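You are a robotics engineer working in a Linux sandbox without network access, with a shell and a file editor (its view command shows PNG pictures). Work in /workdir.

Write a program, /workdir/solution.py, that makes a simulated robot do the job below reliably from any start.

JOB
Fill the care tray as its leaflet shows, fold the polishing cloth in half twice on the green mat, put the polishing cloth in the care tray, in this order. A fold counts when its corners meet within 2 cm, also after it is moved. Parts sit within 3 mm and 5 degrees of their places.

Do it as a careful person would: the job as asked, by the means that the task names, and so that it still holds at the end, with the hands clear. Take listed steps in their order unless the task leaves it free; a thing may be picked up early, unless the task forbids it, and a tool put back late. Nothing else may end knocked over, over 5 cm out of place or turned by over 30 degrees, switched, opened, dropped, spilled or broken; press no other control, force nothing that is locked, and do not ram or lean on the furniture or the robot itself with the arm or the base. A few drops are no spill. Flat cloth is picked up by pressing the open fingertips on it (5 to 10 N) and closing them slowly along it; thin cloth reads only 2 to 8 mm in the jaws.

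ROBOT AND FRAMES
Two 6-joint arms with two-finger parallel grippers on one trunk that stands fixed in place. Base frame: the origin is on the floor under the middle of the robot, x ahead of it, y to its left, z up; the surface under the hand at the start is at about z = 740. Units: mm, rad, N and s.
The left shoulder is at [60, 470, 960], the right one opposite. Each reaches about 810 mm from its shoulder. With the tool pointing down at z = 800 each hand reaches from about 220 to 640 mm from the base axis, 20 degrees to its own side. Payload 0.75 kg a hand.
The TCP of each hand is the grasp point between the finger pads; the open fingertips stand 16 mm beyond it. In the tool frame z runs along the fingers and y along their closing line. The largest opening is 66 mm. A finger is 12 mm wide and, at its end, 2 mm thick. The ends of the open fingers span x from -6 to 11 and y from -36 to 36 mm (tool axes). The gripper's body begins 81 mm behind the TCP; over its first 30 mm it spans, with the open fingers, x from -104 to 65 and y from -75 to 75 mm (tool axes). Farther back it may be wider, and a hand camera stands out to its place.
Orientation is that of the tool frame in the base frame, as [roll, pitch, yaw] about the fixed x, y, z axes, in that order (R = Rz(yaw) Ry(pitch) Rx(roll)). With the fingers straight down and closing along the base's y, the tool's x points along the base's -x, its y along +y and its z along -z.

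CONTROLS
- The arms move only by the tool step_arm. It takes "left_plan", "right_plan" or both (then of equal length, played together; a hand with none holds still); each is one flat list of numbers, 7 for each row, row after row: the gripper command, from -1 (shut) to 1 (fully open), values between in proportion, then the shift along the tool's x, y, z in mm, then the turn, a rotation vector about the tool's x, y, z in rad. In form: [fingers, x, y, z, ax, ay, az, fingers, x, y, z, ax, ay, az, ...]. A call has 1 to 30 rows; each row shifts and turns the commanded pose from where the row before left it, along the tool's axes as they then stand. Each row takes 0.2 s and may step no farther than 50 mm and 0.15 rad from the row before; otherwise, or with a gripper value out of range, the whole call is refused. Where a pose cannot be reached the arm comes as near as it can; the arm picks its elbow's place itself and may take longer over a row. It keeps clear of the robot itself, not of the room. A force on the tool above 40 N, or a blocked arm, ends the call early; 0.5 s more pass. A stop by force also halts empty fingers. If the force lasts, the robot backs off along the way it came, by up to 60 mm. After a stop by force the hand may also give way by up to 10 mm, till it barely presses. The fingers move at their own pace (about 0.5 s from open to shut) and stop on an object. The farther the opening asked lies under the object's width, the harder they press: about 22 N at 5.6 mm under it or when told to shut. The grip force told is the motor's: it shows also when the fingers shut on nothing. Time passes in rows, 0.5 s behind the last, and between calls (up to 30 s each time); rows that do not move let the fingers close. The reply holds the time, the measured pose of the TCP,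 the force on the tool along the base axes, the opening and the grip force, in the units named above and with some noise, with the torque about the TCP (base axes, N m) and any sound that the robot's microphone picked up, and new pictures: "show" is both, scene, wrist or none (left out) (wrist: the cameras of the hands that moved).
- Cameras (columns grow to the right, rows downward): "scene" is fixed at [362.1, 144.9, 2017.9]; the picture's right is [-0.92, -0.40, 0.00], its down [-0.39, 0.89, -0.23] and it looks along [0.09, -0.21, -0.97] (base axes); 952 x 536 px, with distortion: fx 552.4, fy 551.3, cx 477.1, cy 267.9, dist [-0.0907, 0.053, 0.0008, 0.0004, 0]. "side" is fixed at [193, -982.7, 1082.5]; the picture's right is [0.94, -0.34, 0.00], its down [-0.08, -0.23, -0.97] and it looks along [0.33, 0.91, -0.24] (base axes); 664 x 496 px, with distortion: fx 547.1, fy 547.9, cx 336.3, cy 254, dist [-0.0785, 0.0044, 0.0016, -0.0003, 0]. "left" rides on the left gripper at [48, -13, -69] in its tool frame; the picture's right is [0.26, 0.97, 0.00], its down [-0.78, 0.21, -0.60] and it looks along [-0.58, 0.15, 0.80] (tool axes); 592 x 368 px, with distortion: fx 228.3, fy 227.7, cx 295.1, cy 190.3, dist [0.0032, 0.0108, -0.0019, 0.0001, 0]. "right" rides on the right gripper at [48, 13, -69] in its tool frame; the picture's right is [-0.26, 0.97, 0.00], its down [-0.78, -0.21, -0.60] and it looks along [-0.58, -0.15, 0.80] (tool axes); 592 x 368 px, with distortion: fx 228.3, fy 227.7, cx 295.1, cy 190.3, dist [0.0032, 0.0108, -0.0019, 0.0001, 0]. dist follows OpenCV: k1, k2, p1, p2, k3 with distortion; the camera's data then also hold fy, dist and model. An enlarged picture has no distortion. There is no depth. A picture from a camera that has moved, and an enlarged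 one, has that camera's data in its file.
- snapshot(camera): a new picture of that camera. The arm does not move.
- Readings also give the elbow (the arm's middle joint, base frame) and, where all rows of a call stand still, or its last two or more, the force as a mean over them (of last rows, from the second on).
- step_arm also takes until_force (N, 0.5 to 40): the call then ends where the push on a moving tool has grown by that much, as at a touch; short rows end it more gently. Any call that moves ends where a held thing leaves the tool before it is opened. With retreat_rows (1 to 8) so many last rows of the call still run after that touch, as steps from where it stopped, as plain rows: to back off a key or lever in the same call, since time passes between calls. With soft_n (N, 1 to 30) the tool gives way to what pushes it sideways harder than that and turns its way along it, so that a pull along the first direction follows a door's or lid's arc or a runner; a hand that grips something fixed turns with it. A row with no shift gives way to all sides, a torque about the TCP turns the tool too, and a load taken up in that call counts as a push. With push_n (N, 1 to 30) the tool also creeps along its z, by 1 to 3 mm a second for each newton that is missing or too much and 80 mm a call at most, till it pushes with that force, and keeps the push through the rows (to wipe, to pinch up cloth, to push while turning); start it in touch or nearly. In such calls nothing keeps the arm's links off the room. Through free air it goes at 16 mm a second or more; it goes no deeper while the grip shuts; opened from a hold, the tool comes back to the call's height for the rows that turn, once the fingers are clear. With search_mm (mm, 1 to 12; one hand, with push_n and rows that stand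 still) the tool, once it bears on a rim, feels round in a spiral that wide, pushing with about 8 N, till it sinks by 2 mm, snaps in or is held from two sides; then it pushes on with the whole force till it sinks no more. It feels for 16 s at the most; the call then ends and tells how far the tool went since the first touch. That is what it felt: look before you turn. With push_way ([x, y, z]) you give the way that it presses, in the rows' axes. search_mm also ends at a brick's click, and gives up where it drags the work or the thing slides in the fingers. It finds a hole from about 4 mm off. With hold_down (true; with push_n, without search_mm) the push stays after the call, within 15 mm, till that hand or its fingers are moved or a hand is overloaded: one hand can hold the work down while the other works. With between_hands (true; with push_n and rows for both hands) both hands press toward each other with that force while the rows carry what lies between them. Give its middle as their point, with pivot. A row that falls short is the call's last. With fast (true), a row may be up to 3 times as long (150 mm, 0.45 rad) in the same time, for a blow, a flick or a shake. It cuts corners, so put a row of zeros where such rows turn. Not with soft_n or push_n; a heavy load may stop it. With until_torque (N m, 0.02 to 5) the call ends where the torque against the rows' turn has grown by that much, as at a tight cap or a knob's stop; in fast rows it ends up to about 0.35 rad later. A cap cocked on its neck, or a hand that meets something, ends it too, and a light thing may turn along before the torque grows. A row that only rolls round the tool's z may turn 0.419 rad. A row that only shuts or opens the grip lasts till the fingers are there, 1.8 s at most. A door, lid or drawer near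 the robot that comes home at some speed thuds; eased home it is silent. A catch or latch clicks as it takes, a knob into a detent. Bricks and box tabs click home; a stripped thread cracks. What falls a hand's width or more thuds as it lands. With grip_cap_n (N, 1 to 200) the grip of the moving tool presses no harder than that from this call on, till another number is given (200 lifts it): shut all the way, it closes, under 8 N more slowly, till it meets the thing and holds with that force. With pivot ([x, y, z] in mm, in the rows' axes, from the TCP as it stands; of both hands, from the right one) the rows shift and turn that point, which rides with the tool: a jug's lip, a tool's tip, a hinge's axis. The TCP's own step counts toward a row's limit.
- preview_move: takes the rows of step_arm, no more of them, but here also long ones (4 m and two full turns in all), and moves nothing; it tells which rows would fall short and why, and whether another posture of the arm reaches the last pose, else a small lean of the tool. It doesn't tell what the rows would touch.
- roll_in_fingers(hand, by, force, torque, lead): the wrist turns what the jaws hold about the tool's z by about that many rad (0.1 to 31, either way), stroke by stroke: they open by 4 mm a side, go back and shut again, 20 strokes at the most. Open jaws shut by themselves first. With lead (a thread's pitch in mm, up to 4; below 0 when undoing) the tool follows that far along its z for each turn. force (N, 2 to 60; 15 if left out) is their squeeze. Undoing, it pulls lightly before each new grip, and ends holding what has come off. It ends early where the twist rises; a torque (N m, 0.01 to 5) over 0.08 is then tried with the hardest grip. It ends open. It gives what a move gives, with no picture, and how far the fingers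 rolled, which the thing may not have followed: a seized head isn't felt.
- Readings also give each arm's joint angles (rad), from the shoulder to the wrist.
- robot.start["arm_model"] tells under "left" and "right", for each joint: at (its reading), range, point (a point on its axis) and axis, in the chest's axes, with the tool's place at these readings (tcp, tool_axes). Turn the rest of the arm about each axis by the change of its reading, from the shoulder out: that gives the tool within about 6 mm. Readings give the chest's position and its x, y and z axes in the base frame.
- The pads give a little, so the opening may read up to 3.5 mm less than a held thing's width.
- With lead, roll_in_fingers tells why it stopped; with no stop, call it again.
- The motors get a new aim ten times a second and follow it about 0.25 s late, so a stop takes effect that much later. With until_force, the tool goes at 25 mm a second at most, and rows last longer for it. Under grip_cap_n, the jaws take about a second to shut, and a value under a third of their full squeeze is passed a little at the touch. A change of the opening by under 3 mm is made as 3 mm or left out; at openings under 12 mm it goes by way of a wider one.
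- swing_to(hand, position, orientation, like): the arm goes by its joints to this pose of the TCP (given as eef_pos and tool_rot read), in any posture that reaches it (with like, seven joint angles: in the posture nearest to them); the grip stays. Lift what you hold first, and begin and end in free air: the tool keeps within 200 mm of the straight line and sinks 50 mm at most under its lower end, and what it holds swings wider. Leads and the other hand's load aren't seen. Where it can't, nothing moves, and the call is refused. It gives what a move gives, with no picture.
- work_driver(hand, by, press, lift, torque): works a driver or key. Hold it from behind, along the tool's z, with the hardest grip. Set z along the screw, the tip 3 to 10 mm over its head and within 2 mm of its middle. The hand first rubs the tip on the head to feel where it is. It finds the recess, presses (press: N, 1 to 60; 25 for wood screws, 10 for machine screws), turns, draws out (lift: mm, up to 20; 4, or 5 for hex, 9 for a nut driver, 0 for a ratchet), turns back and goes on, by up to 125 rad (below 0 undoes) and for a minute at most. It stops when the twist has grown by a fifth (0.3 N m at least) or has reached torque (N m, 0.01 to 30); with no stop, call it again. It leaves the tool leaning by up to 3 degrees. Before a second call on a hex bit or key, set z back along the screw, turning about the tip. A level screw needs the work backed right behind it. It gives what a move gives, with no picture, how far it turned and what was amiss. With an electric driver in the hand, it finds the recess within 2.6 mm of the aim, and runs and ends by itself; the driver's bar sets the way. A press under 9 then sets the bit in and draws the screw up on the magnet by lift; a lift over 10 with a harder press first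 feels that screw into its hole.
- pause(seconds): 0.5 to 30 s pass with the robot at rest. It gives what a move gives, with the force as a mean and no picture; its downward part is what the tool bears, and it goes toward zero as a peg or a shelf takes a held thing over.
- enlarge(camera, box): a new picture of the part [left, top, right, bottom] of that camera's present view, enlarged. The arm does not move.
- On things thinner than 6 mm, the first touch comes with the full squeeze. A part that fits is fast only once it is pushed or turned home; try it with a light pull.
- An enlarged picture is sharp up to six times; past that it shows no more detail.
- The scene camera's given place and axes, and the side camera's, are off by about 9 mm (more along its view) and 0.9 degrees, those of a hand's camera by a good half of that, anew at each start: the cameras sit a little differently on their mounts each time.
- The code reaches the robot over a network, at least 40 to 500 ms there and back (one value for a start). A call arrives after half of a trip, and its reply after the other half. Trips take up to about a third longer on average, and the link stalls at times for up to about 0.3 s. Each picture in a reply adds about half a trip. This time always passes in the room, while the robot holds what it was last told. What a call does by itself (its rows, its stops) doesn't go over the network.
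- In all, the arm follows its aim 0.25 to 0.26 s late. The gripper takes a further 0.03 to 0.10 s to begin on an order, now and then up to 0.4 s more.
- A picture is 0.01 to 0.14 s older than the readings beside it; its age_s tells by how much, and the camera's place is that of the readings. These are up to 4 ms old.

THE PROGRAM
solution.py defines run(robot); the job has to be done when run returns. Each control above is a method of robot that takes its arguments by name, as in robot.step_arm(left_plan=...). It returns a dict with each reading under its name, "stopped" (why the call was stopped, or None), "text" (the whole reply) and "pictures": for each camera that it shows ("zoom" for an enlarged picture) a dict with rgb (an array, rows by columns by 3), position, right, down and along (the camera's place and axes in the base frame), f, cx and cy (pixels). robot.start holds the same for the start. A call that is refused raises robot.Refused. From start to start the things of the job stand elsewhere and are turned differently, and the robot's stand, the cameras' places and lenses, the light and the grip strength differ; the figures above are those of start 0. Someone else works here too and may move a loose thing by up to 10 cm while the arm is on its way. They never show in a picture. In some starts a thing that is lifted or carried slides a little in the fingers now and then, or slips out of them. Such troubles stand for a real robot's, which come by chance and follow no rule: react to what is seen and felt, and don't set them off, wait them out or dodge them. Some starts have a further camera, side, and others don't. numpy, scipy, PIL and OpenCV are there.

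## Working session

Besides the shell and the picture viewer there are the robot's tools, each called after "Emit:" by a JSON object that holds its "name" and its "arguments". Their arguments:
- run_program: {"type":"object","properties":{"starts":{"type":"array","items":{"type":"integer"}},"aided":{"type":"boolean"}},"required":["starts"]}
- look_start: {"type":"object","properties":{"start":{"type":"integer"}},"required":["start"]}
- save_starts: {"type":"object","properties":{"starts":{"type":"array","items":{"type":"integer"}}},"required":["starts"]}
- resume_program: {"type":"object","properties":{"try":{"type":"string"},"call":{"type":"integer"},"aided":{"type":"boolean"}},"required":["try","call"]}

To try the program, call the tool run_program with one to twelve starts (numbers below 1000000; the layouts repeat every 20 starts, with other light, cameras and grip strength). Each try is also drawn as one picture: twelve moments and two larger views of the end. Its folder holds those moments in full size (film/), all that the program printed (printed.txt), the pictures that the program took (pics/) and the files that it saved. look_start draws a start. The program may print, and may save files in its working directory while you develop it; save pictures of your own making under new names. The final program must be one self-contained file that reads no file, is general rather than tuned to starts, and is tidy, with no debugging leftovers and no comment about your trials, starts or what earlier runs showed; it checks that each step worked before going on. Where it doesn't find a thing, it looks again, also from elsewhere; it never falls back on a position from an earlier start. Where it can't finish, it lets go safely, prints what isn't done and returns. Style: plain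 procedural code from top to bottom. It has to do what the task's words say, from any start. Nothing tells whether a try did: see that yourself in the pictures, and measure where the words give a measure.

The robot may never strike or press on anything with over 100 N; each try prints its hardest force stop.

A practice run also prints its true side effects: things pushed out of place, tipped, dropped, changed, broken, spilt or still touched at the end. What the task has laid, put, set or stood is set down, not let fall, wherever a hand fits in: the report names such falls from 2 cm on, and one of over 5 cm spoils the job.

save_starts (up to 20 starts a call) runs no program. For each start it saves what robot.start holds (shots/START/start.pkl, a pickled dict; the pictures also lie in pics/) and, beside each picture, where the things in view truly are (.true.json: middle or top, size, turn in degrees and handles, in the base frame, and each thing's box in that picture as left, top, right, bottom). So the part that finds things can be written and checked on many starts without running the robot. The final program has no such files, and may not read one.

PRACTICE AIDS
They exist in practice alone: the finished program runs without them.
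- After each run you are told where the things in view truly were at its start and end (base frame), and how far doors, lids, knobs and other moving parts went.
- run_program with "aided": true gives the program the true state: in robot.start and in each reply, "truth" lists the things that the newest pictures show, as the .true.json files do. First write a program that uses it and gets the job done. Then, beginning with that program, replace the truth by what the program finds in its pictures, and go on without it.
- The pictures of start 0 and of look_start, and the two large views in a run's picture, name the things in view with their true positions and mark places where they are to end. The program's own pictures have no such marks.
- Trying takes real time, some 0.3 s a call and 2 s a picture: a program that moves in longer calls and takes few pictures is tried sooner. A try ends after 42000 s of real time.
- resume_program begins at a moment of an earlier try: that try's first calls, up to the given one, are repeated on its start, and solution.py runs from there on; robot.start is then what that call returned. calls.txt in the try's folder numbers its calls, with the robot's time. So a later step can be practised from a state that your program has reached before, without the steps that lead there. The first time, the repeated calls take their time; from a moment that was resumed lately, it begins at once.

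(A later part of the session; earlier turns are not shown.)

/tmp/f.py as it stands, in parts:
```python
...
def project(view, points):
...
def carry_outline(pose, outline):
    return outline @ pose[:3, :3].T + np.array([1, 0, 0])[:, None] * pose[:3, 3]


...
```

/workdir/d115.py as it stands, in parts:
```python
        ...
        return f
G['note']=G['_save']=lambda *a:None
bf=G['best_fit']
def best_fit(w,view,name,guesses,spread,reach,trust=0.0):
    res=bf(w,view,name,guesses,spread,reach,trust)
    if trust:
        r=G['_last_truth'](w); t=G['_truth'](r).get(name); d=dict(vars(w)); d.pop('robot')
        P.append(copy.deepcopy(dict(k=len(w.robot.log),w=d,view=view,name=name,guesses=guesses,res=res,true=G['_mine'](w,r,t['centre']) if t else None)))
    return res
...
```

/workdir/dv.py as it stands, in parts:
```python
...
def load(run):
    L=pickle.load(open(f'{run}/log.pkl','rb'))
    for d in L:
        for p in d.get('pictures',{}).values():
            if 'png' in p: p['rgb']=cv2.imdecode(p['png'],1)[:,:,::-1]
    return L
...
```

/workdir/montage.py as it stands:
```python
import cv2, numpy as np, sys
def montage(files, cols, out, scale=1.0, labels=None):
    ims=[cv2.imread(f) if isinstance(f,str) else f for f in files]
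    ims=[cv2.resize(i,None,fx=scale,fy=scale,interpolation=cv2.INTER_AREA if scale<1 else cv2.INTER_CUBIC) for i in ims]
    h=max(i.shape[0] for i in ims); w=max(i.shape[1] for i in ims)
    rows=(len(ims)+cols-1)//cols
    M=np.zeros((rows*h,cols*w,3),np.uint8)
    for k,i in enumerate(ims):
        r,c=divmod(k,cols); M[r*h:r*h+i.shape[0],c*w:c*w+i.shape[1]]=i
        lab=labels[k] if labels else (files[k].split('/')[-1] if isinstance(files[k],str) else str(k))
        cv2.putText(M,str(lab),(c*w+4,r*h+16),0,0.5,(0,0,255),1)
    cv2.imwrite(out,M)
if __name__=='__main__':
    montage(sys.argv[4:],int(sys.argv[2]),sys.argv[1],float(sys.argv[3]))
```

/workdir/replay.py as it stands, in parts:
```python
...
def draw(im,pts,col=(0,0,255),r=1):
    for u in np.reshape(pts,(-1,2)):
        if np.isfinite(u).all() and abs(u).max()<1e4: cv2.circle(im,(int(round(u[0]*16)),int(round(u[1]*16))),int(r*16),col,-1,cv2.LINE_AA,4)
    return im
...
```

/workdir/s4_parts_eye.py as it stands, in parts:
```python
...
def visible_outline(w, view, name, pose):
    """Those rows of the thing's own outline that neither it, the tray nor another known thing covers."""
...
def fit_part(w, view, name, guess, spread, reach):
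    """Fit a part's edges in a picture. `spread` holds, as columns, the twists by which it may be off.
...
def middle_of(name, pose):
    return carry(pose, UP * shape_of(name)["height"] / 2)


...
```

Emit:
{"name": "run_program", "arguments": {"starts": [720,721,722,723,724,725,726,727,728,729,730,731]}}

```text
start 720: the program ran to its end; ended at 729 s after 340 calls; force stops 0; side effects: none; picture: runs/133_start720/film.png
truly, at the start (base frame, mm): polish tin middle [408.0, 77.0, 759.0], turned 51.0 degrees; oil bottle middle [417.0, 250.0, 784.0], turned 156.0 degrees; wax brush middle [477.0, 109.0, 781.0], turned 90.0 degrees; beech touch up pen middle [550.0, 120.0, 792.0], turned -90.0 degrees; white touch up pen middle [550.0, 200.0, 792.0], turned -90.0 degrees; beech filler stick middle [453.0, 163.0, 770.0], turned -42.0 degrees; white filler stick middle [630.0, 123.0, 770.0], turned 21.0 degrees; polishing cloth middle [532.0, -113.0, 744.0], its own corners [[380.0, 14.0, 743.0], [397.0, -263.0, 743.0], [683.0, -231.0, 743.0], [668.0, 24.0, 743.0]], 94% lying open; green mat top [520.0, -115.0, 742.0], turned -90.0 degrees; care tray top [576.0, -420.0, 744.0], turned -90.0 degrees; care tray middle [520.0, -420.0, 755.0], turned -90.0 degrees; small drawer box middle [620.0, 480.0, 762.0], turned -90.0 degrees
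truly, at the end (base frame, mm): polish tin middle [398.0, -353.0, 764.0], turned 36.0 degrees; oil bottle middle [447.0, -399.0, 790.0], turned 93.0 degrees; wax brush middle [382.0, -417.0, 787.0], turned 34.0 degrees; beech touch up pen middle [451.0, -456.0, 794.0], turned -136.0 degrees; white touch up pen middle [450.0, -500.0, 794.0], turned -132.0 degrees; beech filler stick middle [396.0, -456.0, 776.0], turned -90.0 degrees; white filler stick middle [395.0, -499.0, 776.0], turned -90.0 degrees; polishing cloth middle [573.0, -424.0, 748.0], its own corners [[641.0, -487.0, 752.0], [641.0, -489.0, 746.0], [637.0, -492.0, 747.0], [638.0, -495.0, 749.0]], 27% lying open; green mat top [520.0, -115.0, 742.0], turned -90.0 degrees; care tray top [576.0, -420.0, 744.0], turned -90.0 degrees; riser side middle [415.0, -730.0, 780.0], turned 90.0 degrees; riser divider middle [485.0, -730.0, 780.0], turned 90.0 degrees; care tray middle [520.0, -420.0, 755.0], turned -90.0 degrees; riser side middle [555.0, -730.0, 780.0], turned 90.0 degrees
The parts and the folded cloth are in the tray.

start 721: the program ran to its end; ended at 1127 s after 477 calls; force stops 2, the hardest at 43 N; side effects: none; picture: runs/133_start721/film.png
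truly, at the start (base frame, mm): polish tin middle [390.0, 226.0, 758.0], turned -56.0 degrees; oil bottle middle [627.0, 172.0, 784.0], turned 140.0 degrees; wax brush middle [643.0, 236.0, 781.0], turned -105.0 degrees; beech touch up pen middle [500.0, 170.0, 792.0], turned -90.0 degrees; white touch up pen middle [500.0, 250.0, 792.0], turned -90.0 degrees; beech filler stick middle [301.0, 187.0, 770.0], turned 121.0 degrees; white filler stick middle [412.0, 150.0, 770.0], turned -106.0 degrees; polishing cloth middle [482.0, -29.0, 744.0], its own corners [[330.0, 98.0, 743.0], [348.0, -179.0, 743.0], [633.0, -147.0, 743.0], [618.0, 108.0, 743.0]], 94% lying open; green mat top [470.0, -65.0, 742.0], turned -90.0 degrees; care tray top [526.0, -370.0, 744.0], turned -90.0 degrees; care tray middle [470.0, -370.0, 755.0], turned -90.0 degrees; small drawer box middle [570.0, 530.0, 762.0], turned -90.0 degrees
truly, at the end (base frame, mm): polish tin middle [360.0, -305.0, 764.0], turned -105.0 degrees; oil bottle middle [409.0, -351.0, 790.0], turned 67.0 degrees; wax brush middle [345.0, -366.0, 787.0], turned 148.0 degrees; beech touch up pen middle [413.0, -406.0, 794.0], turned -144.0 degrees; white touch up pen middle [414.0, -450.0, 794.0], turned -123.0 degrees; beech filler stick middle [359.0, -407.0, 776.0], turned 91.0 degrees; white filler stick middle [412.0, 150.0, 770.0], turned -106.0 degrees; polishing cloth middle [482.0, -29.0, 744.0], its own corners [[330.0, 99.0, 743.0], [348.0, -179.0, 743.0], [633.0, -147.0, 743.0], [618.0, 108.0, 743.0]], 94% lying open; green mat top [470.0, -65.0, 742.0], turned -90.0 degrees; care tray top [539.0, -368.0, 744.0], turned -89.0 degrees; riser side middle [365.0, -680.0, 780.0], turned 90.0 degrees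; riser divider middle [435.0, -680.0, 780.0], turned 90.0 degrees; riser side middle [505.0, -680.0, 780.0], turned 90.0 degrees; care tray middle [483.0, -369.0, 755.0], turned -89.0 degrees; small drawer box middle [570.0, 530.0, 762.0], turned -90.0 degrees
Trying again: the beech stick does not sit in its hole.
Trying again: the left hand did not get the beech stick.
Trying again: the right hand did not get the beech stick.
Trying again: stopped in row 4 (right hand): the force on the tool passed its limit at 43 N (the readings are from after the stop); the commanded pose is now the measured one.
Trying again: the beech stick is not where it was.
Trying again: stopped in row 5 (right hand): the force on the tool passed its limit at 43 N (the readings are from after the stop); the commanded pose is now the measured one.
Trying again: the right hand did not get the beech stick.
Trying again: the beech stick is not where it was.
Stopped: a step failed 8 times. Not done: putting the beech stick in the tray, putting the white stick in the tray, checking the filled tray, folding the cloth once, evening out that fold, folding it a second time, squaring its corners, putting it in the tray.

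start 722: the program ran to its end; ended at 802 s after 349 calls; force stops 0; side effects: none; picture: runs/133_start722/film.png
truly, at the start (base frame, mm): polish tin middle [659.0, 257.0, 758.0], turned -84.0 degrees; oil bottle middle [431.0, 317.0, 784.0], turned -110.0 degrees; wax brush middle [576.0, 201.0, 781.0], turned 81.0 degrees; beech touch up pen middle [500.0, 220.0, 792.0], turned -90.0 degrees; white touch up pen middle [500.0, 300.0, 792.0], turned -90.0 degrees; beech filler stick middle [585.0, 294.0, 770.0], turned -67.0 degrees; white filler stick middle [360.0, 213.0, 770.0], turned 85.0 degrees; polishing cloth middle [479.0, -26.0, 745.0], its own corners [[321.0, 93.0, 743.0], [353.0, -183.0, 743.0], [636.0, -136.0, 743.0], [608.0, 118.0, 743.0]], 94% lying open; green mat top [470.0, -15.0, 742.0], turned -90.0 degrees; care tray top [526.0, -320.0, 744.0], turned -90.0 degrees; care tray middle [470.0, -320.0, 755.0], turned -90.0 degrees; small drawer box middle [570.0, 580.0, 762.0], turned -90.0 degrees
truly, at the end (base frame, mm): polish tin middle [348.0, -255.0, 764.0], turned -139.0 degrees; oil bottle middle [396.0, -301.0, 790.0], turned 169.0 degrees; wax brush middle [332.0, -315.0, 787.0], turned 28.0 degrees; beech touch up pen middle [400.0, -356.0, 794.0], turned -129.0 degrees; white touch up pen middle [399.0, -401.0, 794.0], turned -115.0 degrees; beech filler stick middle [345.0, -357.0, 776.0], turned -90.0 degrees; white filler stick middle [344.0, -401.0, 776.0], turned 89.0 degrees; polishing cloth middle [528.0, -326.0, 748.0], its own corners [[591.0, -392.0, 752.0], [590.0, -398.0, 745.0], [591.0, -400.0, 747.0], [590.0, -396.0, 750.0]], 26% lying open; green mat top [470.0, -15.0, 742.0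], turned -90.0 degrees; care tray top [525.0, -321.0, 744.0], turned -90.0 degrees; riser side middle [365.0, -630.0, 780.0], turned 90.0 degrees; riser divider middle [435.0, -630.0, 780.0], turned 90.0 degrees; riser side middle [505.0, -630.0, 780.0], turned 90.0 degrees; care tray middle [469.0, -321.0, 755.0], turned -90.0 degrees; small drawer box middle [570.0, 580.0, 762.0], turned -90.0 degrees
The parts and the folded cloth are in the tray.

start 723: the program ran to its end; ended at 735 s after 349 calls; force stops 0; side effects: none; picture: runs/133_start723/film.png
truly, at the start (base frame, mm): polish tin middle [368.0, 330.0, 758.0], turned -145.0 degrees; oil bottle middle [591.0, 291.0, 784.0], turned 178.0 degrees; wax brush middle [396.0, 414.0, 781.0], turned 82.0 degrees; beech touch up pen middle [500.0, 270.0, 792.0], turned -90.0 degrees; white touch up pen middle [500.0, 350.0, 792.0], turned -90.0 degrees; beech filler stick middle [426.0, 256.0, 770.0], turned -60.0 degrees; white filler stick middle [314.0, 255.0, 770.0], turned 44.0 degrees; polishing cloth middle [479.0, 44.0, 744.0], its own corners [[339.0, 185.0, 743.0], [331.0, -93.0, 743.0], [618.0, -88.0, 743.0], [627.0, 168.0, 743.0]], 94% lying open; green mat top [470.0, 35.0, 742.0], turned -90.0 degrees; care tray top [526.0, -270.0, 744.0], turned -90.0 degrees; care tray middle [470.0, -270.0, 755.0], turned -90.0 degrees
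truly, at the end (base frame, mm): polish tin middle [348.0, -204.0, 764.0], turned 174.0 degrees; oil bottle middle [397.0, -249.0, 790.0], turned 136.0 degrees; wax brush middle [334.0, -266.0, 787.0], turned -5.0 degrees; beech touch up pen middle [401.0, -305.0, 794.0], turned -129.0 degrees; white touch up pen middle [400.0, -349.0, 794.0], turned -132.0 degrees; beech filler stick middle [346.0, -305.0, 776.0], turned -90.0 degrees; white filler stick middle [346.0, -349.0, 776.0], turned 89.0 degrees; polishing cloth middle [519.0, -273.0, 748.0], its own corners [[584.0, -342.0, 751.0], [581.0, -340.0, 745.0], [578.0, -349.0, 747.0], [582.0, -346.0, 749.0]], 26% lying open; green mat top [470.0, 35.0, 742.0], turned -90.0 degrees; care tray top [527.0, -270.0, 744.0], turned -90.0 degrees; riser side middle [365.0, -580.0, 780.0], turned 90.0 degrees; riser divider middle [435.0, -580.0, 780.0], turned 90.0 degrees; riser side middle [505.0, -580.0, 780.0], turned 90.0 degrees; small drawer box middle [570.0, 630.0, 762.0], turned -90.0 degrees; care tray middle [471.0, -270.0, 755.0], turned -90.0 degrees
The parts and the folded cloth are in the tray.

start 724: the program ran to its end; ended at 899 s after 397 calls; force stops 0; side effects: none; picture: runs/133_start724/film.png
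truly, at the start (base frame, mm): polish tin middle [411.0, 281.0, 758.0], turned -16.0 degrees; oil bottle middle [305.0, 205.0, 784.0], turned 141.0 degrees; wax brush middle [626.0, 303.0, 781.0], turned -102.0 degrees; beech touch up pen middle [500.0, 220.0, 792.0], turned -90.0 degrees; white touch up pen middle [500.0, 300.0, 792.0], turned -90.0 degrees; beech filler stick middle [534.0, 290.0, 770.0], turned -53.0 degrees; white filler stick middle [345.0, 358.0, 770.0], turned 68.0 degrees; polishing cloth middle [478.0, -18.0, 744.0], its own corners [[334.0, 118.0, 743.0], [335.0, -160.0, 743.0], [622.0, -145.0, 743.0], [622.0, 111.0, 743.0]], 94% lying open; green mat top [470.0, -15.0, 742.0], turned -90.0 degrees; care tray top [526.0, -320.0, 744.0], turned -90.0 degrees; care tray middle [470.0, -320.0, 755.0], turned -90.0 degrees; small drawer box middle [570.0, 580.0, 762.0], turned -90.0 degrees
truly, at the end (base frame, mm): polish tin middle [348.0, -254.0, 764.0], turned -68.0 degrees; oil bottle middle [395.0, -301.0, 790.0], turned 111.0 degrees; wax brush middle [333.0, -315.0, 787.0], turned 175.0 degrees; beech touch up pen middle [400.0, -355.0, 794.0], turned -151.0 degrees; white touch up pen middle [399.0, -400.0, 794.0], turned -140.0 degrees; beech filler stick middle [345.0, -356.0, 776.0], turned -90.0 degrees; white filler stick middle [345.0, -400.0, 776.0], turned 88.0 degrees; polishing cloth middle [523.0, -325.0, 749.0], its own corners [[587.0, -377.0, 755.0], [559.0, -409.0, 745.0], [596.0, -394.0, 745.0], [584.0, -408.0, 748.0]], 28% lying open; green mat top [470.0, -15.0, 742.0], turned -90.0 degrees; care tray top [526.0, -321.0, 744.0], turned -90.0 degrees; riser side middle [365.0, -630.0, 780.0], turned 90.0 degrees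; riser divider middle [435.0, -630.0, 780.0], turned 90.0 degrees; riser side middle [505.0, -630.0, 780.0], turned 90.0 degrees; care tray middle [470.0, -320.0, 755.0], turned -90.0 degrees; small drawer box middle [570.0, 580.0, 762.0], turned -90.0 degrees
Trying again: the left hand may hold only the upper layer.
The cloth's corners could not be brought within 2 cm of each other.
The parts and the folded cloth are in the tray.

start 725: the program ran to its end; ended at 764 s after 371 calls; force stops 0; side effects: none; picture: runs/133_start725/film.png
truly, at the start (base frame, mm): polish tin middle [612.0, 318.0, 758.0], turned -7.0 degrees; oil bottle middle [294.0, 393.0, 784.0], turned -30.0 degrees; wax brush middle [376.0, 254.0, 781.0], turned -67.0 degrees; beech touch up pen middle [450.0, 220.0, 792.0], turned -90.0 degrees; white touch up pen middle [450.0, 300.0, 792.0], turned -90.0 degrees; beech filler stick middle [528.0, 281.0, 770.0], turned -44.0 degrees; white filler stick middle [427.0, 367.0, 770.0], turned -178.0 degrees; polishing cloth middle [425.0, -5.0, 744.0], its own corners [[283.0, 133.0, 743.0], [280.0, -144.0, 743.0], [566.0, -134.0, 743.0], [571.0, 121.0, 743.0]], 93% lying open; green mat top [420.0, -15.0, 742.0], turned -90.0 degrees; care tray top [476.0, -320.0, 744.0], turned -90.0 degrees; care tray middle [420.0, -320.0, 755.0], turned -90.0 degrees
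truly, at the end (base frame, mm): polish tin middle [299.0, -255.0, 764.0], turned -60.0 degrees; oil bottle middle [346.0, -300.0, 790.0], turned 70.0 degrees; wax brush middle [282.0, -317.0, 787.0], turned -151.0 degrees; beech touch up pen middle [349.0, -356.0, 794.0], turned -141.0 degrees; white touch up pen middle [351.0, -401.0, 794.0], turned -132.0 degrees; beech filler stick middle [295.0, -357.0, 776.0], turned -90.0 degrees; white filler stick middle [296.0, -400.0, 776.0], turned 91.0 degrees; polishing cloth middle [475.0, -326.0, 748.0], its own corners [[545.0, -387.0, 752.0], [544.0, -394.0, 746.0], [542.0, -396.0, 747.0], [543.0, -393.0, 749.0]], 26% lying open; green mat top [420.0, -15.0, 742.0], turned -90.0 degrees; care tray top [476.0, -320.0, 744.0], turned -90.0 degrees; riser side middle [315.0, -630.0, 780.0], turned 90.0 degrees; riser divider middle [385.0, -630.0, 780.0], turned 90.0 degrees; riser side middle [455.0, -630.0, 780.0], turned 90.0 degrees; small drawer box middle [520.0, 580.0, 762.0], turned -90.0 degrees; care tray middle [420.0, -320.0, 755.0], turned -90.0 degrees; riser back middle [615.0, -710.0, 780.0], turned -90.0 degrees
Trying again: the polish tin slipped out of the right hand.
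Trying again: the oil bottle slipped out of the left hand.
The parts and the folded cloth are in the tray.

start 726: the program ran to its end; ended at 781 s after 350 calls; force stops 0; side effects: none; picture: runs/133_start726/film.png
truly, at the start (base frame, mm): polish tin middle [363.0, 207.0, 758.0], turned -30.0 degrees; oil bottle middle [640.0, 254.0, 784.0], turned -147.0 degrees; wax brush middle [442.0, 289.0, 781.0], turned -5.0 degrees; beech touch up pen middle [500.0, 220.0, 792.0], turned -90.0 degrees; white touch up pen middle [500.0, 300.0, 792.0], turned -90.0 degrees; beech filler stick middle [389.0, 284.0, 770.0], turned 134.0 degrees; white filler stick middle [299.0, 235.0, 770.0], turned 4.0 degrees; polishing cloth middle [462.0, 0.0, 744.0], its own corners [[311.0, 129.0, 743.0], [326.0, -149.0, 743.0], [612.0, -120.0, 743.0], [600.0, 136.0, 743.0]], 94% lying open; green mat top [470.0, -15.0, 742.0], turned -90.0 degrees; care tray top [526.0, -320.0, 744.0], turned -90.0 degrees; care tray middle [470.0, -320.0, 755.0], turned -90.0 degrees
truly, at the end (base frame, mm): polish tin middle [347.0, -255.0, 764.0], turned -70.0 degrees; oil bottle middle [396.0, -301.0, 790.0], turned 152.0 degrees; wax brush middle [332.0, -316.0, 787.0], turned -94.0 degrees; beech touch up pen middle [400.0, -355.0, 794.0], turned -135.0 degrees; white touch up pen middle [400.0, -401.0, 794.0], turned -131.0 degrees; beech filler stick middle [346.0, -356.0, 776.0], turned 91.0 degrees; white filler stick middle [345.0, -400.0, 776.0], turned -90.0 degrees; polishing cloth middle [522.0, -330.0, 748.0], its own corners [[583.0, -396.0, 752.0], [580.0, -405.0, 745.0], [581.0, -406.0, 747.0], [581.0, -402.0, 750.0]], 26% lying open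; green mat top [470.0, -15.0, 742.0], turned -90.0 degrees; care tray top [526.0, -320.0, 744.0], turned -90.0 degrees; riser side middle [365.0, -630.0, 780.0], turned 90.0 degrees; riser divider middle [435.0, -630.0, 780.0], turned 90.0 degrees; riser side middle [505.0, -630.0, 780.0], turned 90.0 degrees; care tray middle [470.0, -320.0, 755.0], turned -90.0 degrees; small drawer box middle [570.0, 580.0, 762.0], turned -90.0 degrees
The parts and the folded cloth are in the tray.

start 727: the program ran to its end; ended at 801 s after 416 calls; force stops 0; side effects: none; picture: runs/133_start727/film.png
truly, at the start (base frame, mm): polish tin middle [297.0, 352.0, 758.0], turned -122.0 degrees; oil bottle middle [494.0, 353.0, 784.0], turned -66.0 degrees; wax brush middle [674.0, 273.0, 781.0], turned -173.0 degrees; beech touch up pen middle [450.0, 270.0, 792.0], turned -90.0 degrees; white touch up pen middle [450.0, 350.0, 792.0], turned -90.0 degrees; beech filler stick middle [375.0, 408.0, 770.0], turned 78.0 degrees; white filler stick middle [296.0, 229.0, 770.0], turned 102.0 degrees; polishing cloth middle [425.0, 51.0, 744.0], its own corners [[266.0, 169.0, 743.0], [299.0, -107.0, 743.0], [582.0, -59.0, 743.0], [553.0, 196.0, 743.0]], 94% lying open; green mat top [420.0, 35.0, 742.0], turned -90.0 degrees; care tray top [476.0, -270.0, 744.0], turned -90.0 degrees; care tray middle [420.0, -270.0, 755.0], turned -90.0 degrees
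truly, at the end (base frame, mm): polish tin middle [297.0, -205.0, 764.0], turned 167.0 degrees; oil bottle middle [347.0, -250.0, 790.0], turned -133.0 degrees; wax brush middle [282.0, -265.0, 787.0], turned 115.0 degrees; beech touch up pen middle [349.0, -305.0, 794.0], turned -132.0 degrees; white touch up pen middle [349.0, -351.0, 794.0], turned -152.0 degrees; beech filler stick middle [295.0, -307.0, 776.0], turned 91.0 degrees; white filler stick middle [295.0, -351.0, 776.0], turned 89.0 degrees; polishing cloth middle [473.0, -263.0, 753.0], its own corners [[533.0, -349.0, 755.0], [569.0, -174.0, 753.0], [514.0, -357.0, 745.0], [535.0, -357.0, 745.0]], 32% lying open; green mat top [420.0, 35.0, 742.0], turned -90.0 degrees; care tray top [476.0, -270.0, 744.0], turned -90.0 degrees; riser side middle [315.0, -580.0, 780.0], turned 90.0 degrees; riser divider middle [385.0, -580.0, 780.0], turned 90.0 degrees; riser side middle [455.0, -580.0, 780.0], turned 90.0 degrees; small drawer box middle [520.0, 630.0, 762.0], turned -90.0 degrees; care tray middle [420.0, -270.0, 755.0], turned -90.0 degrees; riser back middle [615.0, -660.0, 780.0], turned -90.0 degrees
Trying again: the left hand may hold only the upper layer.
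Stopped: the cloth is rumpled instead of in the tray. Not done: putting it in the tray.

start 728: the program ran to its end; ended at 793 s after 356 calls; force stops 0; side effects: none; picture: runs/133_start728/film.png
truly, at the start (base frame, mm): polish tin middle [384.0, 371.0, 758.0], turned 94.0 degrees; oil bottle middle [541.0, 319.0, 784.0], turned -16.0 degrees; wax brush middle [461.0, 475.0, 781.0], turned 172.0 degrees; beech touch up pen middle [500.0, 320.0, 792.0], turned -90.0 degrees; white touch up pen middle [500.0, 400.0, 792.0], turned -90.0 degrees; beech filler stick middle [667.0, 292.0, 770.0], turned 77.0 degrees; white filler stick middle [645.0, 460.0, 770.0], turned -85.0 degrees; polishing cloth middle [481.0, 89.0, 744.0], its own corners [[327.0, 214.0, 743.0], [349.0, -63.0, 743.0], [634.0, -27.0, 743.0], [615.0, 228.0, 743.0]], 94% lying open; green mat top [470.0, 85.0, 742.0], turned -90.0 degrees; care tray top [526.0, -220.0, 744.0], turned -90.0 degrees; care tray middle [470.0, -220.0, 755.0], turned -90.0 degrees; small drawer box middle [570.0, 680.0, 762.0], turned -90.0 degrees
truly, at the end (base frame, mm): polish tin middle [347.0, -155.0, 764.0], turned 41.0 degrees; oil bottle middle [397.0, -200.0, 790.0], turned -91.0 degrees; wax brush middle [332.0, -216.0, 787.0], turned 65.0 degrees; beech touch up pen middle [400.0, -255.0, 794.0], turned -145.0 degrees; white touch up pen middle [400.0, -300.0, 794.0], turned -161.0 degrees; beech filler stick middle [345.0, -257.0, 776.0], turned 90.0 degrees; white filler stick middle [346.0, -299.0, 776.0], turned -90.0 degrees; polishing cloth middle [526.0, -230.0, 748.0], its own corners [[596.0, -290.0, 752.0], [596.0, -298.0, 745.0], [595.0, -300.0,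 746.0], [594.0, -297.0, 750.0]], 26% lying open; green mat top [470.0, 85.0, 742.0], turned -90.0 degrees; care tray top [526.0, -220.0, 744.0], turned -90.0 degrees; riser side middle [365.0, -530.0, 780.0], turned 90.0 degrees; riser divider middle [435.0, -530.0, 780.0], turned 90.0 degrees; riser side middle [505.0, -530.0, 780.0], turned 90.0 degrees; small drawer box middle [570.0, 680.0, 762.0], turned -90.0 degrees
Trying again: the white stick does not sit in its hole.
The parts and the folded cloth are in the tray.

start 729: the program ran to its end; ended at 926 s after 382 calls; force stops 0; side effects: none; picture: runs/133_start729/film.png
truly, at the start (base frame, mm): polish tin middle [462.0, 392.0, 758.0], turned 62.0 degrees; oil bottle middle [323.0, 239.0, 784.0], turned -144.0 degrees; wax brush middle [681.0, 169.0, 781.0], turned -97.0 degrees; beech touch up pen middle [500.0, 220.0, 792.0], turned -90.0 degrees; white touch up pen middle [500.0, 300.0, 792.0], turned -90.0 degrees; beech filler stick middle [340.0, 292.0, 770.0], turned 137.0 degrees; white filler stick middle [430.0, 268.0, 770.0], turned -160.0 degrees; polishing cloth middle [475.0, -32.0, 744.0], its own corners [[315.0, 85.0, 743.0], [351.0, -191.0, 743.0], [633.0, -140.0, 743.0], [602.0, 114.0, 743.0]], 94% lying open; green mat top [470.0, -15.0, 742.0], turned -90.0 degrees; care tray top [526.0, -320.0, 744.0], turned -90.0 degrees; care tray middle [470.0, -320.0, 755.0], turned -90.0 degrees
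truly, at the end (base frame, mm): polish tin middle [346.0, -255.0, 764.0], turned 18.0 degrees; oil bottle middle [396.0, -300.0, 790.0], turned -162.0 degrees; wax brush middle [332.0, -316.0, 787.0], turned -144.0 degrees; beech touch up pen middle [399.0, -356.0, 794.0], turned -124.0 degrees; white touch up pen middle [398.0, -400.0, 794.0], turned -132.0 degrees; beech filler stick middle [344.0, -356.0, 776.0], turned 90.0 degrees; white filler stick middle [344.0, -400.0, 776.0], turned -91.0 degrees; polishing cloth middle [525.0, -333.0, 748.0], its own corners [[595.0, -392.0, 751.0], [593.0, -401.0, 745.0], [592.0, -402.0, 747.0], [591.0, -399.0, 750.0]], 26% lying open; green mat top [470.0, -15.0, 742.0], turned -90.0 degrees; care tray top [525.0, -321.0, 744.0], turned -90.0 degrees; riser side middle [365.0, -630.0, 780.0], turned 90.0 degrees; riser divider middle [435.0, -630.0, 780.0], turned 90.0 degrees; riser side middle [505.0, -630.0, 780.0], turned 90.0 degrees; care tray middle [469.0, -321.0, 755.0], turned -90.0 degrees; small drawer box middle [570.0, 580.0, 762.0], turned -90.0 degrees
Trying again: the white stick does not sit in its hole.
The parts and the folded cloth are in the tray.

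start 730: the program ran to its end; ended at 930 s after 436 calls; force stops 2, the hardest at 46 N; side effects: none; picture: runs/133_start730/film.png
truly, at the start (base frame, mm): polish tin middle [328.0, 380.0, 758.0], turned -175.0 degrees; oil bottle middle [584.0, 407.0, 784.0], turned 143.0 degrees; wax brush middle [694.0, 265.0, 781.0], turned 14.0 degrees; beech touch up pen middle [500.0, 270.0, 792.0], turned -90.0 degrees; white touch up pen middle [500.0, 350.0, 792.0], turned -90.0 degrees; beech filler stick middle [383.0, 291.0, 770.0], turned -90.0 degrees; white filler stick middle [324.0, 458.0, 770.0], turned 32.0 degrees; polishing cloth middle [482.0, 60.0, 744.0], its own corners [[338.0, 196.0, 743.0], [339.0, -82.0, 743.0], [625.0, -67.0, 743.0], [626.0, 188.0, 743.0]], 95% lying open; green mat top [470.0, 35.0, 742.0], turned -90.0 degrees; care tray top [526.0, -270.0, 744.0], turned -90.0 degrees; small drawer box middle [570.0, 630.0, 762.0], turned -90.0 degrees; care tray middle [470.0, -270.0, 755.0], turned -90.0 degrees
truly, at the end (base frame, mm): polish tin middle [348.0, -204.0, 764.0], turned 158.0 degrees; oil bottle middle [397.0, -250.0, 790.0], turned 74.0 degrees; wax brush middle [334.0, -266.0, 787.0], turned -88.0 degrees; beech touch up pen middle [401.0, -305.0, 794.0], turned -119.0 degrees; white touch up pen middle [400.0, -350.0, 794.0], turned -132.0 degrees; beech filler stick middle [346.0, -306.0, 776.0], turned -89.0 degrees; white filler stick middle [346.0, -349.0, 776.0], turned -90.0 degrees; polishing cloth middle [527.0, -279.0, 748.0], its own corners [[593.0, -343.0, 750.0], [586.0, -353.0, 745.0], [588.0, -355.0, 747.0], [590.0, -352.0, 748.0]], 26% lying open; green mat top [470.0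, 35.0, 742.0], turned -90.0 degrees; care tray top [527.0, -269.0, 744.0], turned -90.0 degrees; riser side middle [365.0, -580.0, 780.0], turned 90.0 degrees; riser divider middle [435.0, -580.0, 780.0], turned 90.0 degrees; riser side middle [505.0, -580.0, 780.0], turned 90.0 degrees; small drawer box middle [570.0, 630.0, 762.0], turned -90.0 degrees; care tray middle [471.0, -270.0, 755.0], turned -90.0 degrees
Trying again: the polish tin slipped out of the right hand.
Trying again: the oil bottle did not go into its hole.
Trying again: the left hand may hold only the upper layer.
The parts and the folded cloth are in the tray.

start 731: the program ran to its end; ended at 793 s after 353 calls; force stops 0; side effects: none; picture: runs/133_start731/film.png
truly, at the start (base frame, mm): polish tin middle [316.0, 386.0, 758.0], turned 70.0 degrees; oil bottle middle [511.0, 368.0, 784.0], turned 174.0 degrees; wax brush middle [648.0, 268.0, 781.0], turned -154.0 degrees; beech touch up pen middle [500.0, 220.0, 792.0], turned -90.0 degrees; white touch up pen middle [500.0, 300.0, 792.0], turned -90.0 degrees; beech filler stick middle [367.0, 216.0, 770.0], turned 123.0 degrees; white filler stick middle [295.0, 227.0, 770.0], turned -24.0 degrees; polishing cloth middle [469.0, -30.0, 744.0], its own corners [[320.0, 100.0, 743.0], [332.0, -177.0, 743.0], [617.0, -151.0, 743.0], [608.0, 104.0, 743.0]], 94% lying open; green mat top [470.0, -15.0, 742.0], turned -90.0 degrees; care tray top [526.0, -320.0, 744.0], turned -90.0 degrees; care tray middle [470.0, -320.0, 755.0], turned -90.0 degrees
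truly, at the end (base frame, mm): polish tin middle [347.0, -254.0, 764.0], turned -21.0 degrees; oil bottle middle [396.0, -300.0, 790.0], turned 108.0 degrees; wax brush middle [331.0, -315.0, 787.0], turned 106.0 degrees; beech touch up pen middle [400.0, -355.0, 794.0], turned -135.0 degrees; white touch up pen middle [400.0, -401.0, 794.0], turned -155.0 degrees; beech filler stick middle [345.0, -356.0, 776.0], turned 91.0 degrees; white filler stick middle [344.0, -400.0, 776.0], turned -91.0 degrees; polishing cloth middle [525.0, -325.0, 748.0], its own corners [[589.0, -390.0, 752.0], [587.0, -398.0, 745.0], [589.0, -400.0, 747.0], [587.0, -396.0, 750.0]], 26% lying open; green mat top [470.0, -15.0, 742.0], turned -90.0 degrees; care tray top [526.0, -320.0, 744.0], turned -90.0 degrees; riser side middle [365.0, -630.0, 780.0], turned 90.0 degrees; riser divider middle [435.0, -630.0, 780.0], turned 90.0 degrees; riser side middle [505.0, -630.0, 780.0], turned 90.0 degrees; small drawer box middle [570.0, 580.0, 762.0], turned -90.0 degrees; care tray middle [470.0, -320.0, 755.0], turned -90.0 degrees
The parts and the folded cloth are in the tray.
```

```bash
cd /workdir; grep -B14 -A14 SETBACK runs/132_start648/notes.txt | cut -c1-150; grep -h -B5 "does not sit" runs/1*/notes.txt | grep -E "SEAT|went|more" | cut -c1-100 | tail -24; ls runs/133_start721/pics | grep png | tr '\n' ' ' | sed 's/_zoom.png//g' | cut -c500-
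```

```text
   shut l: p[647.9 463.1 772.5] F[-2.9  0.2  3.9] gap 22.7 32.8
   hold [-0.72  0.01 -0.6 ] tilt [ 0.55  0.14 -0.12] 0.99
   down [ 0.42  0.3  -0.82] [-0.24 -0.26  0.  ] l: p[374.6   0.5 774.2] F[-0.2 -0.6  3.9] gap 22.7 32.5
white stick right moved [-2.87 -1.11  0.37] 0.9 lean 12.0 yaw 45.0 spare 82 room 56.3
   miss [-0.97  0.39  0.83]
   shut r: p[374.   -2.3 773.6] F[-1.7 -3.9  0.4] gap 15.0 29.3
   hold [ 0.93 -0.05  0.59] tilt [-0.25  1.13  0.05] 0.81
   holes True [-1.04  0.41 -0.16]
   went [-0.65 -0.62 13.69] [-0.7, -0.5, -0.8]
   hold [-0.02  0.08  0.04] tilt [-0.13  0.23  0.03] 0.87
   holes True [ 0.11 -0.03 -0.12]
   went [-0.42  0.02  0.66] [0.9, -0.3, 1.2]
   hold [-0.66  0.14  0.12] tilt [-0.27 -0.89  0.07] 0.82
   SEAT white stick [-0.71 -0.41 15.78] 1.0 0.73
SETBACK the white stick does not sit in its hole 261
   tray [ 1.02 -0.32  0.03]
   seen white stick 0.69 [-2.53 10.23 -0.01]
   SEAT white stick [-0.74  0.97 -0.51] 0.2 0.87
checkpoint step8 after call 267
   tray [-0.13  0.03 -0.01]
   TRAY [0.94 0.8  0.76 0.74 0.89 0.83 0.98]
checkpoint step9 after call 270
   cloth [[-144, 127], [-121, -148], [162, -111], [143, 143]] area 769
   plan [-6.76 10.    0.  ] 15.0 [inf, 0]
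   plan [-6.76 20.    0.  ] 12.0 [inf, 0]
   plan [-6.76  0.    0.  ] 15.0 [inf, 0]
   plan [ -6.76 -10.     0.  ] 15.0 [16, 0]
   outside 0
FORCED offset left 11
   went [ 0.49  0.51 -0.14] [-0.3, -0.3, 6.3]
   SEAT beech stick [-0.1  -0.67 15.82] 0.8 0.73
   went [-0.6   0.38 -0.85] [0.2, -0.7, 3.4]
   SEAT white stick [-0.1  -0.69 15.99] 1.3 0.74
   went [ 0.05 -1.06 -2.87] [0.1, 1.3, 5.4]
   SEAT polish tin [-0.16 -0.4  -0.62] 0.3 0.19
   went [-0.42  0.02  0.66] [0.9, -0.3, 1.2]
   SEAT white stick [-0.71 -0.41 15.78] 1.0 0.73
79 184 194 199 205 208 211 213 214 215 218 223 232 237 241 244 246 247 248 250 256 265 270 273 276 280 281 282 283 284 285 286 287 288 289 291 293_left.png 296_right.png 299_right.png 303_right.png 306_right.png 308 310 318 319 320 321 322 323 324 325 326 327 328 331_right.png 334_left.png 337_left.png 340_left.png 344_left.png 346 348 355 356_scene.png 357 358 359 360 361 362 363 364 365 366 367 369_right.png 373_right.png 376_right.png 379_right.png 382_right.png 384 386 394 395 396 397 398 399 400 401 402 403 404 407_right.png 410_right.png 413_right.png 416_right.png 419_right.png 421 423 427 428 429 430 431 432 433 434 435 436 437 439_right.png 442_right.png 446_right.png 449_right.png 452_right.png 454 456 461 462 463 464 465 467 468 469 470 471 472 474_right.png 477_right.png 480_right.png 483_right.png 487_right.png 489 491 498 499_scene.png 500 501 502 503 504 505 506 507 508 509 510 512_left.png 515_right.png 518_right.png 522_right.png 525_right.png 527 529 
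```

```bash
cd /workdir && P=runs/133_start721/pics; python3 montage.py v/a.png 4 0.62 $P/{265,270,273,276,281,282,283,284}_zoom.png; python3 - <<'EOF'
import cv2; a=cv2.imread('/workdir/v/a.png'); print(a.shape); cv2.imwrite('/workdir/v/a.png',cv2.resize(a,None,fx=0.65,fy=0.65,interpolation=cv2.INTER_AREA))
EOF
```

```text
(666, 2360, 3)
```

View /workdir/v/a.png

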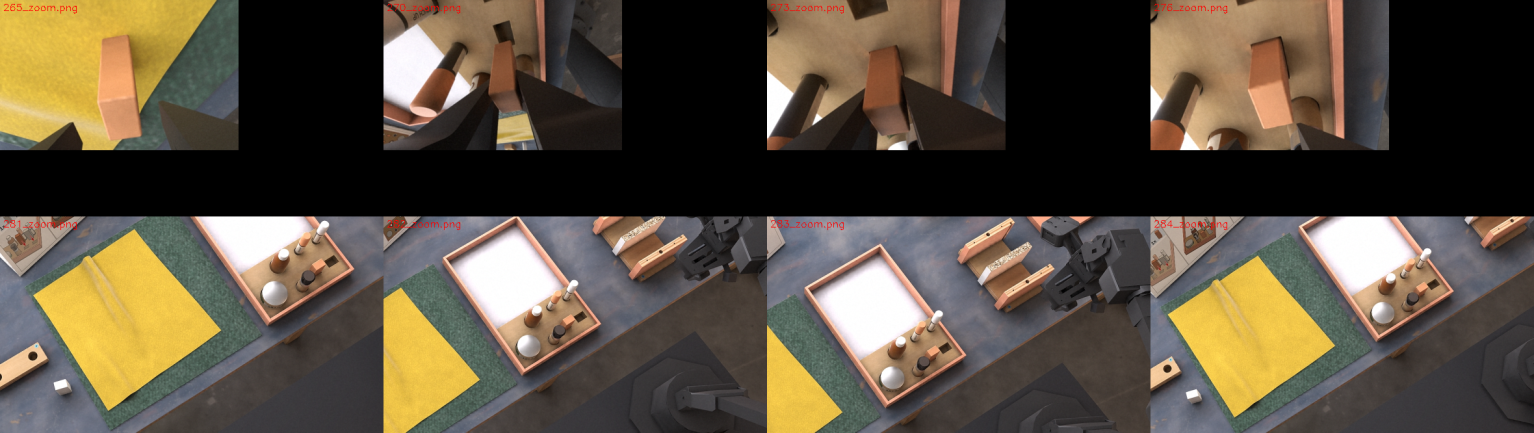

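```bash
cd /workdir && sed -n '/^def visible_outline/,/^def fit_part/p' s4_parts_eye.py; sed -i 's/    if trust:/    if trust or sys._getframe(1).f_code.co_name=="is_seated":/; s/P.append(copy.deepcopy(dict(k=/P.append(copy.deepcopy(dict(kind=sys._getframe(1).f_code.co_name,k=/' d115.py; python3 d115.py 132_start648; cat > d119.py <<'EOF'
import pickle,sys,glob,numpy as np,cv2
from types import SimpleNamespace
from replay import draw,montage
src=''.join(open(f).read() for f in sorted(glob.glob('s[0-8]_*.py'))); note=lambda *a:None; exec(src)
ims=[]
for p in pickle.load(open('v/hold_132_start648.pkl','rb')):
    if p['kind']!='is_seated' or 'stick' not in p['name']: continue
    w=SimpleNamespace(**p['w']); v=p['view']; name=p['name']
    R=[fit_part(w,v,name,g,np.diag([0.7, 0.7, 1.0, 0.02, 0.02, 0.03]),3) for g in p['guesses']]
    print(p['k'],name,[(round(r[1],2),(middle_of(name,r[0])-p['true']).round(1)) for r in R])
    im=v.rgb[:,:,::-1].copy()
    for r,c in zip(R[::2],((0,255,0),(0,0,255))): draw(im,project(v,carry_outline(r[0],visible_outline(w,v,name,r[0]))[:,0]),c,1.3)
    ims.append(im[:,120:-120])
montage(ims,3,'v/a.png')
EOF
python3 d119.py | sed 's/np.float64//g'
```

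```text
def visible_outline(w, view, name, pose):
    """Those rows of the thing's own outline that neither it, the tray nor another known thing covers."""
    eye = view.pose[:3, 3]
    outline = own_outline(name, carry(np.linalg.inv(pose), eye))
    points = carry(pose, outline[:, 0])
    rays = points[:, None] + unit(eye - points)[:, None] * np.r_[1:12, 12:130:3][:, None]
    in_tray = carry(np.linalg.inv(tray_pose(w)), points)
    over_insert = (np.abs(in_tray[:, :2]) < TRAY_HALF).all(1) & (in_tray[:, 0] < INSERT_END)
    sunk = over_insert & (in_tray[:, 2] < INSERT_TOP - 1.5)
    free = (distance_to(name, pose, rays).min(1) > -0.25) & ~sunk
    for other, place in w.parts.items():
        if other != name:
            free &= distance_to(other, place, rays).min(1) > 1
    return outline[free]


def pixels_per_mm(view, points):
    return view.focal[0] / np.maximum(20, (points - view.pose[:3, 3]) @ view.pose[:3, 2])


def fit_part(w, view, name, guess, spread, reach):
Trying again: the white stick does not sit in its hole.Traceback (most recent call last):
  File "/workdir/d115.py", line 26, in <module>
    G['_run'](R()); done('end')
    ~~~~~~~~~^^^^^
  File "<string>", line 2192, in run
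  File "<string>", line 2207, in persist
  File "<string>", line 2164, in persist
  File "<string>", line 2146, in change_cloth
  File "<string>", line 1983, in fold_first
  File "<string>", line 2211, in pinch
  File "<string>", line 2311, in _start_no
ValueError: invalid literal for int() with base 10: '/workdir'
Traceback (most recent call last):
  File "/workdir/d119.py", line 6, in <module>
    for p in pickle.load(open('v/hold_132_start648.pkl','rb')):
                         ~~~~^^^^^^^^^^^^^^^^^^^^^^^^^^^^^^^^
FileNotFoundError: [Errno 2] No such file or directory: 'v/hold_132_start648.pkl'
```

View /workdir/v/a.png

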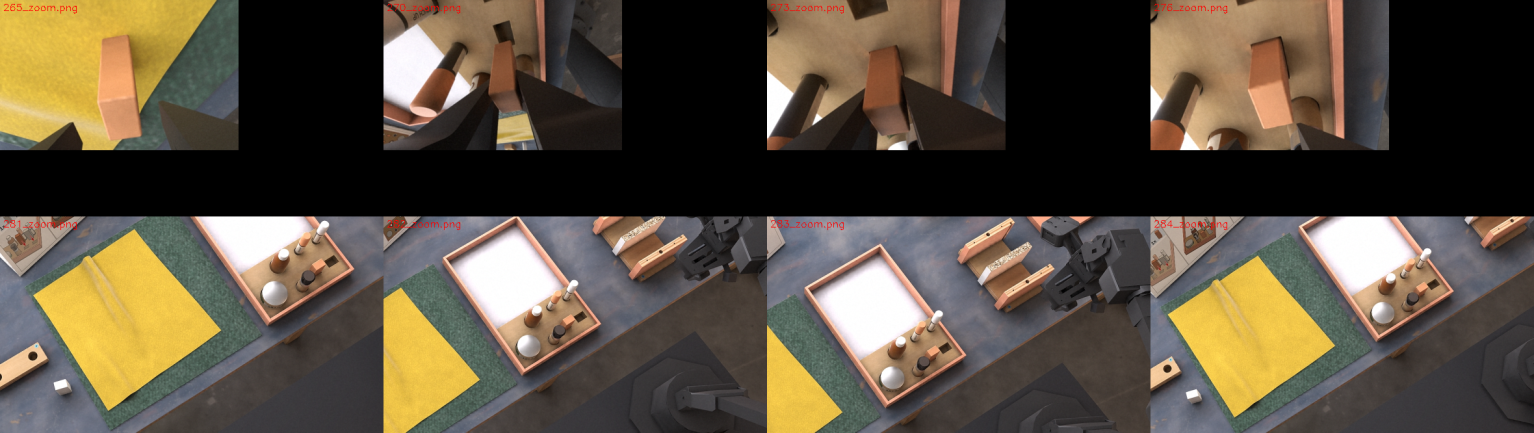

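```bash
cd /workdir && sed -i "s/^G\['note'\]=/G['_start_no']=lambda:int(run.split('start')[1]); G['note']=/" d115.py && python3 d115.py 132_start648 && python3 d119.py | sed 's/np.float64//g'
```

```text
Trying again: the white stick does not sit in its hole.
The parts and the folded cloth are in the tray.
end 30
227 beech stick [((0.86), array([ 0.1,  0.6, -0.2])), ((0.46), array([ 0.2,  1. , 10. ])), ((0.57), array([ 0.2, -0.2, 15. ]))]
261 white stick [((0.69), array([-0.3,  0.2,  0.5])), ((0.69), array([-0.6, -0.8, 10. ])), ((0.73), array([-0.6, -1. , 15.8]))]
268 white stick [((0.87), array([ 0.6,  0.7, -0.5])), ((0.51), array([ 0.5,  0.3, 10. ])), ((0.47), array([ 0.4,  0.2, 16. ]))]
```

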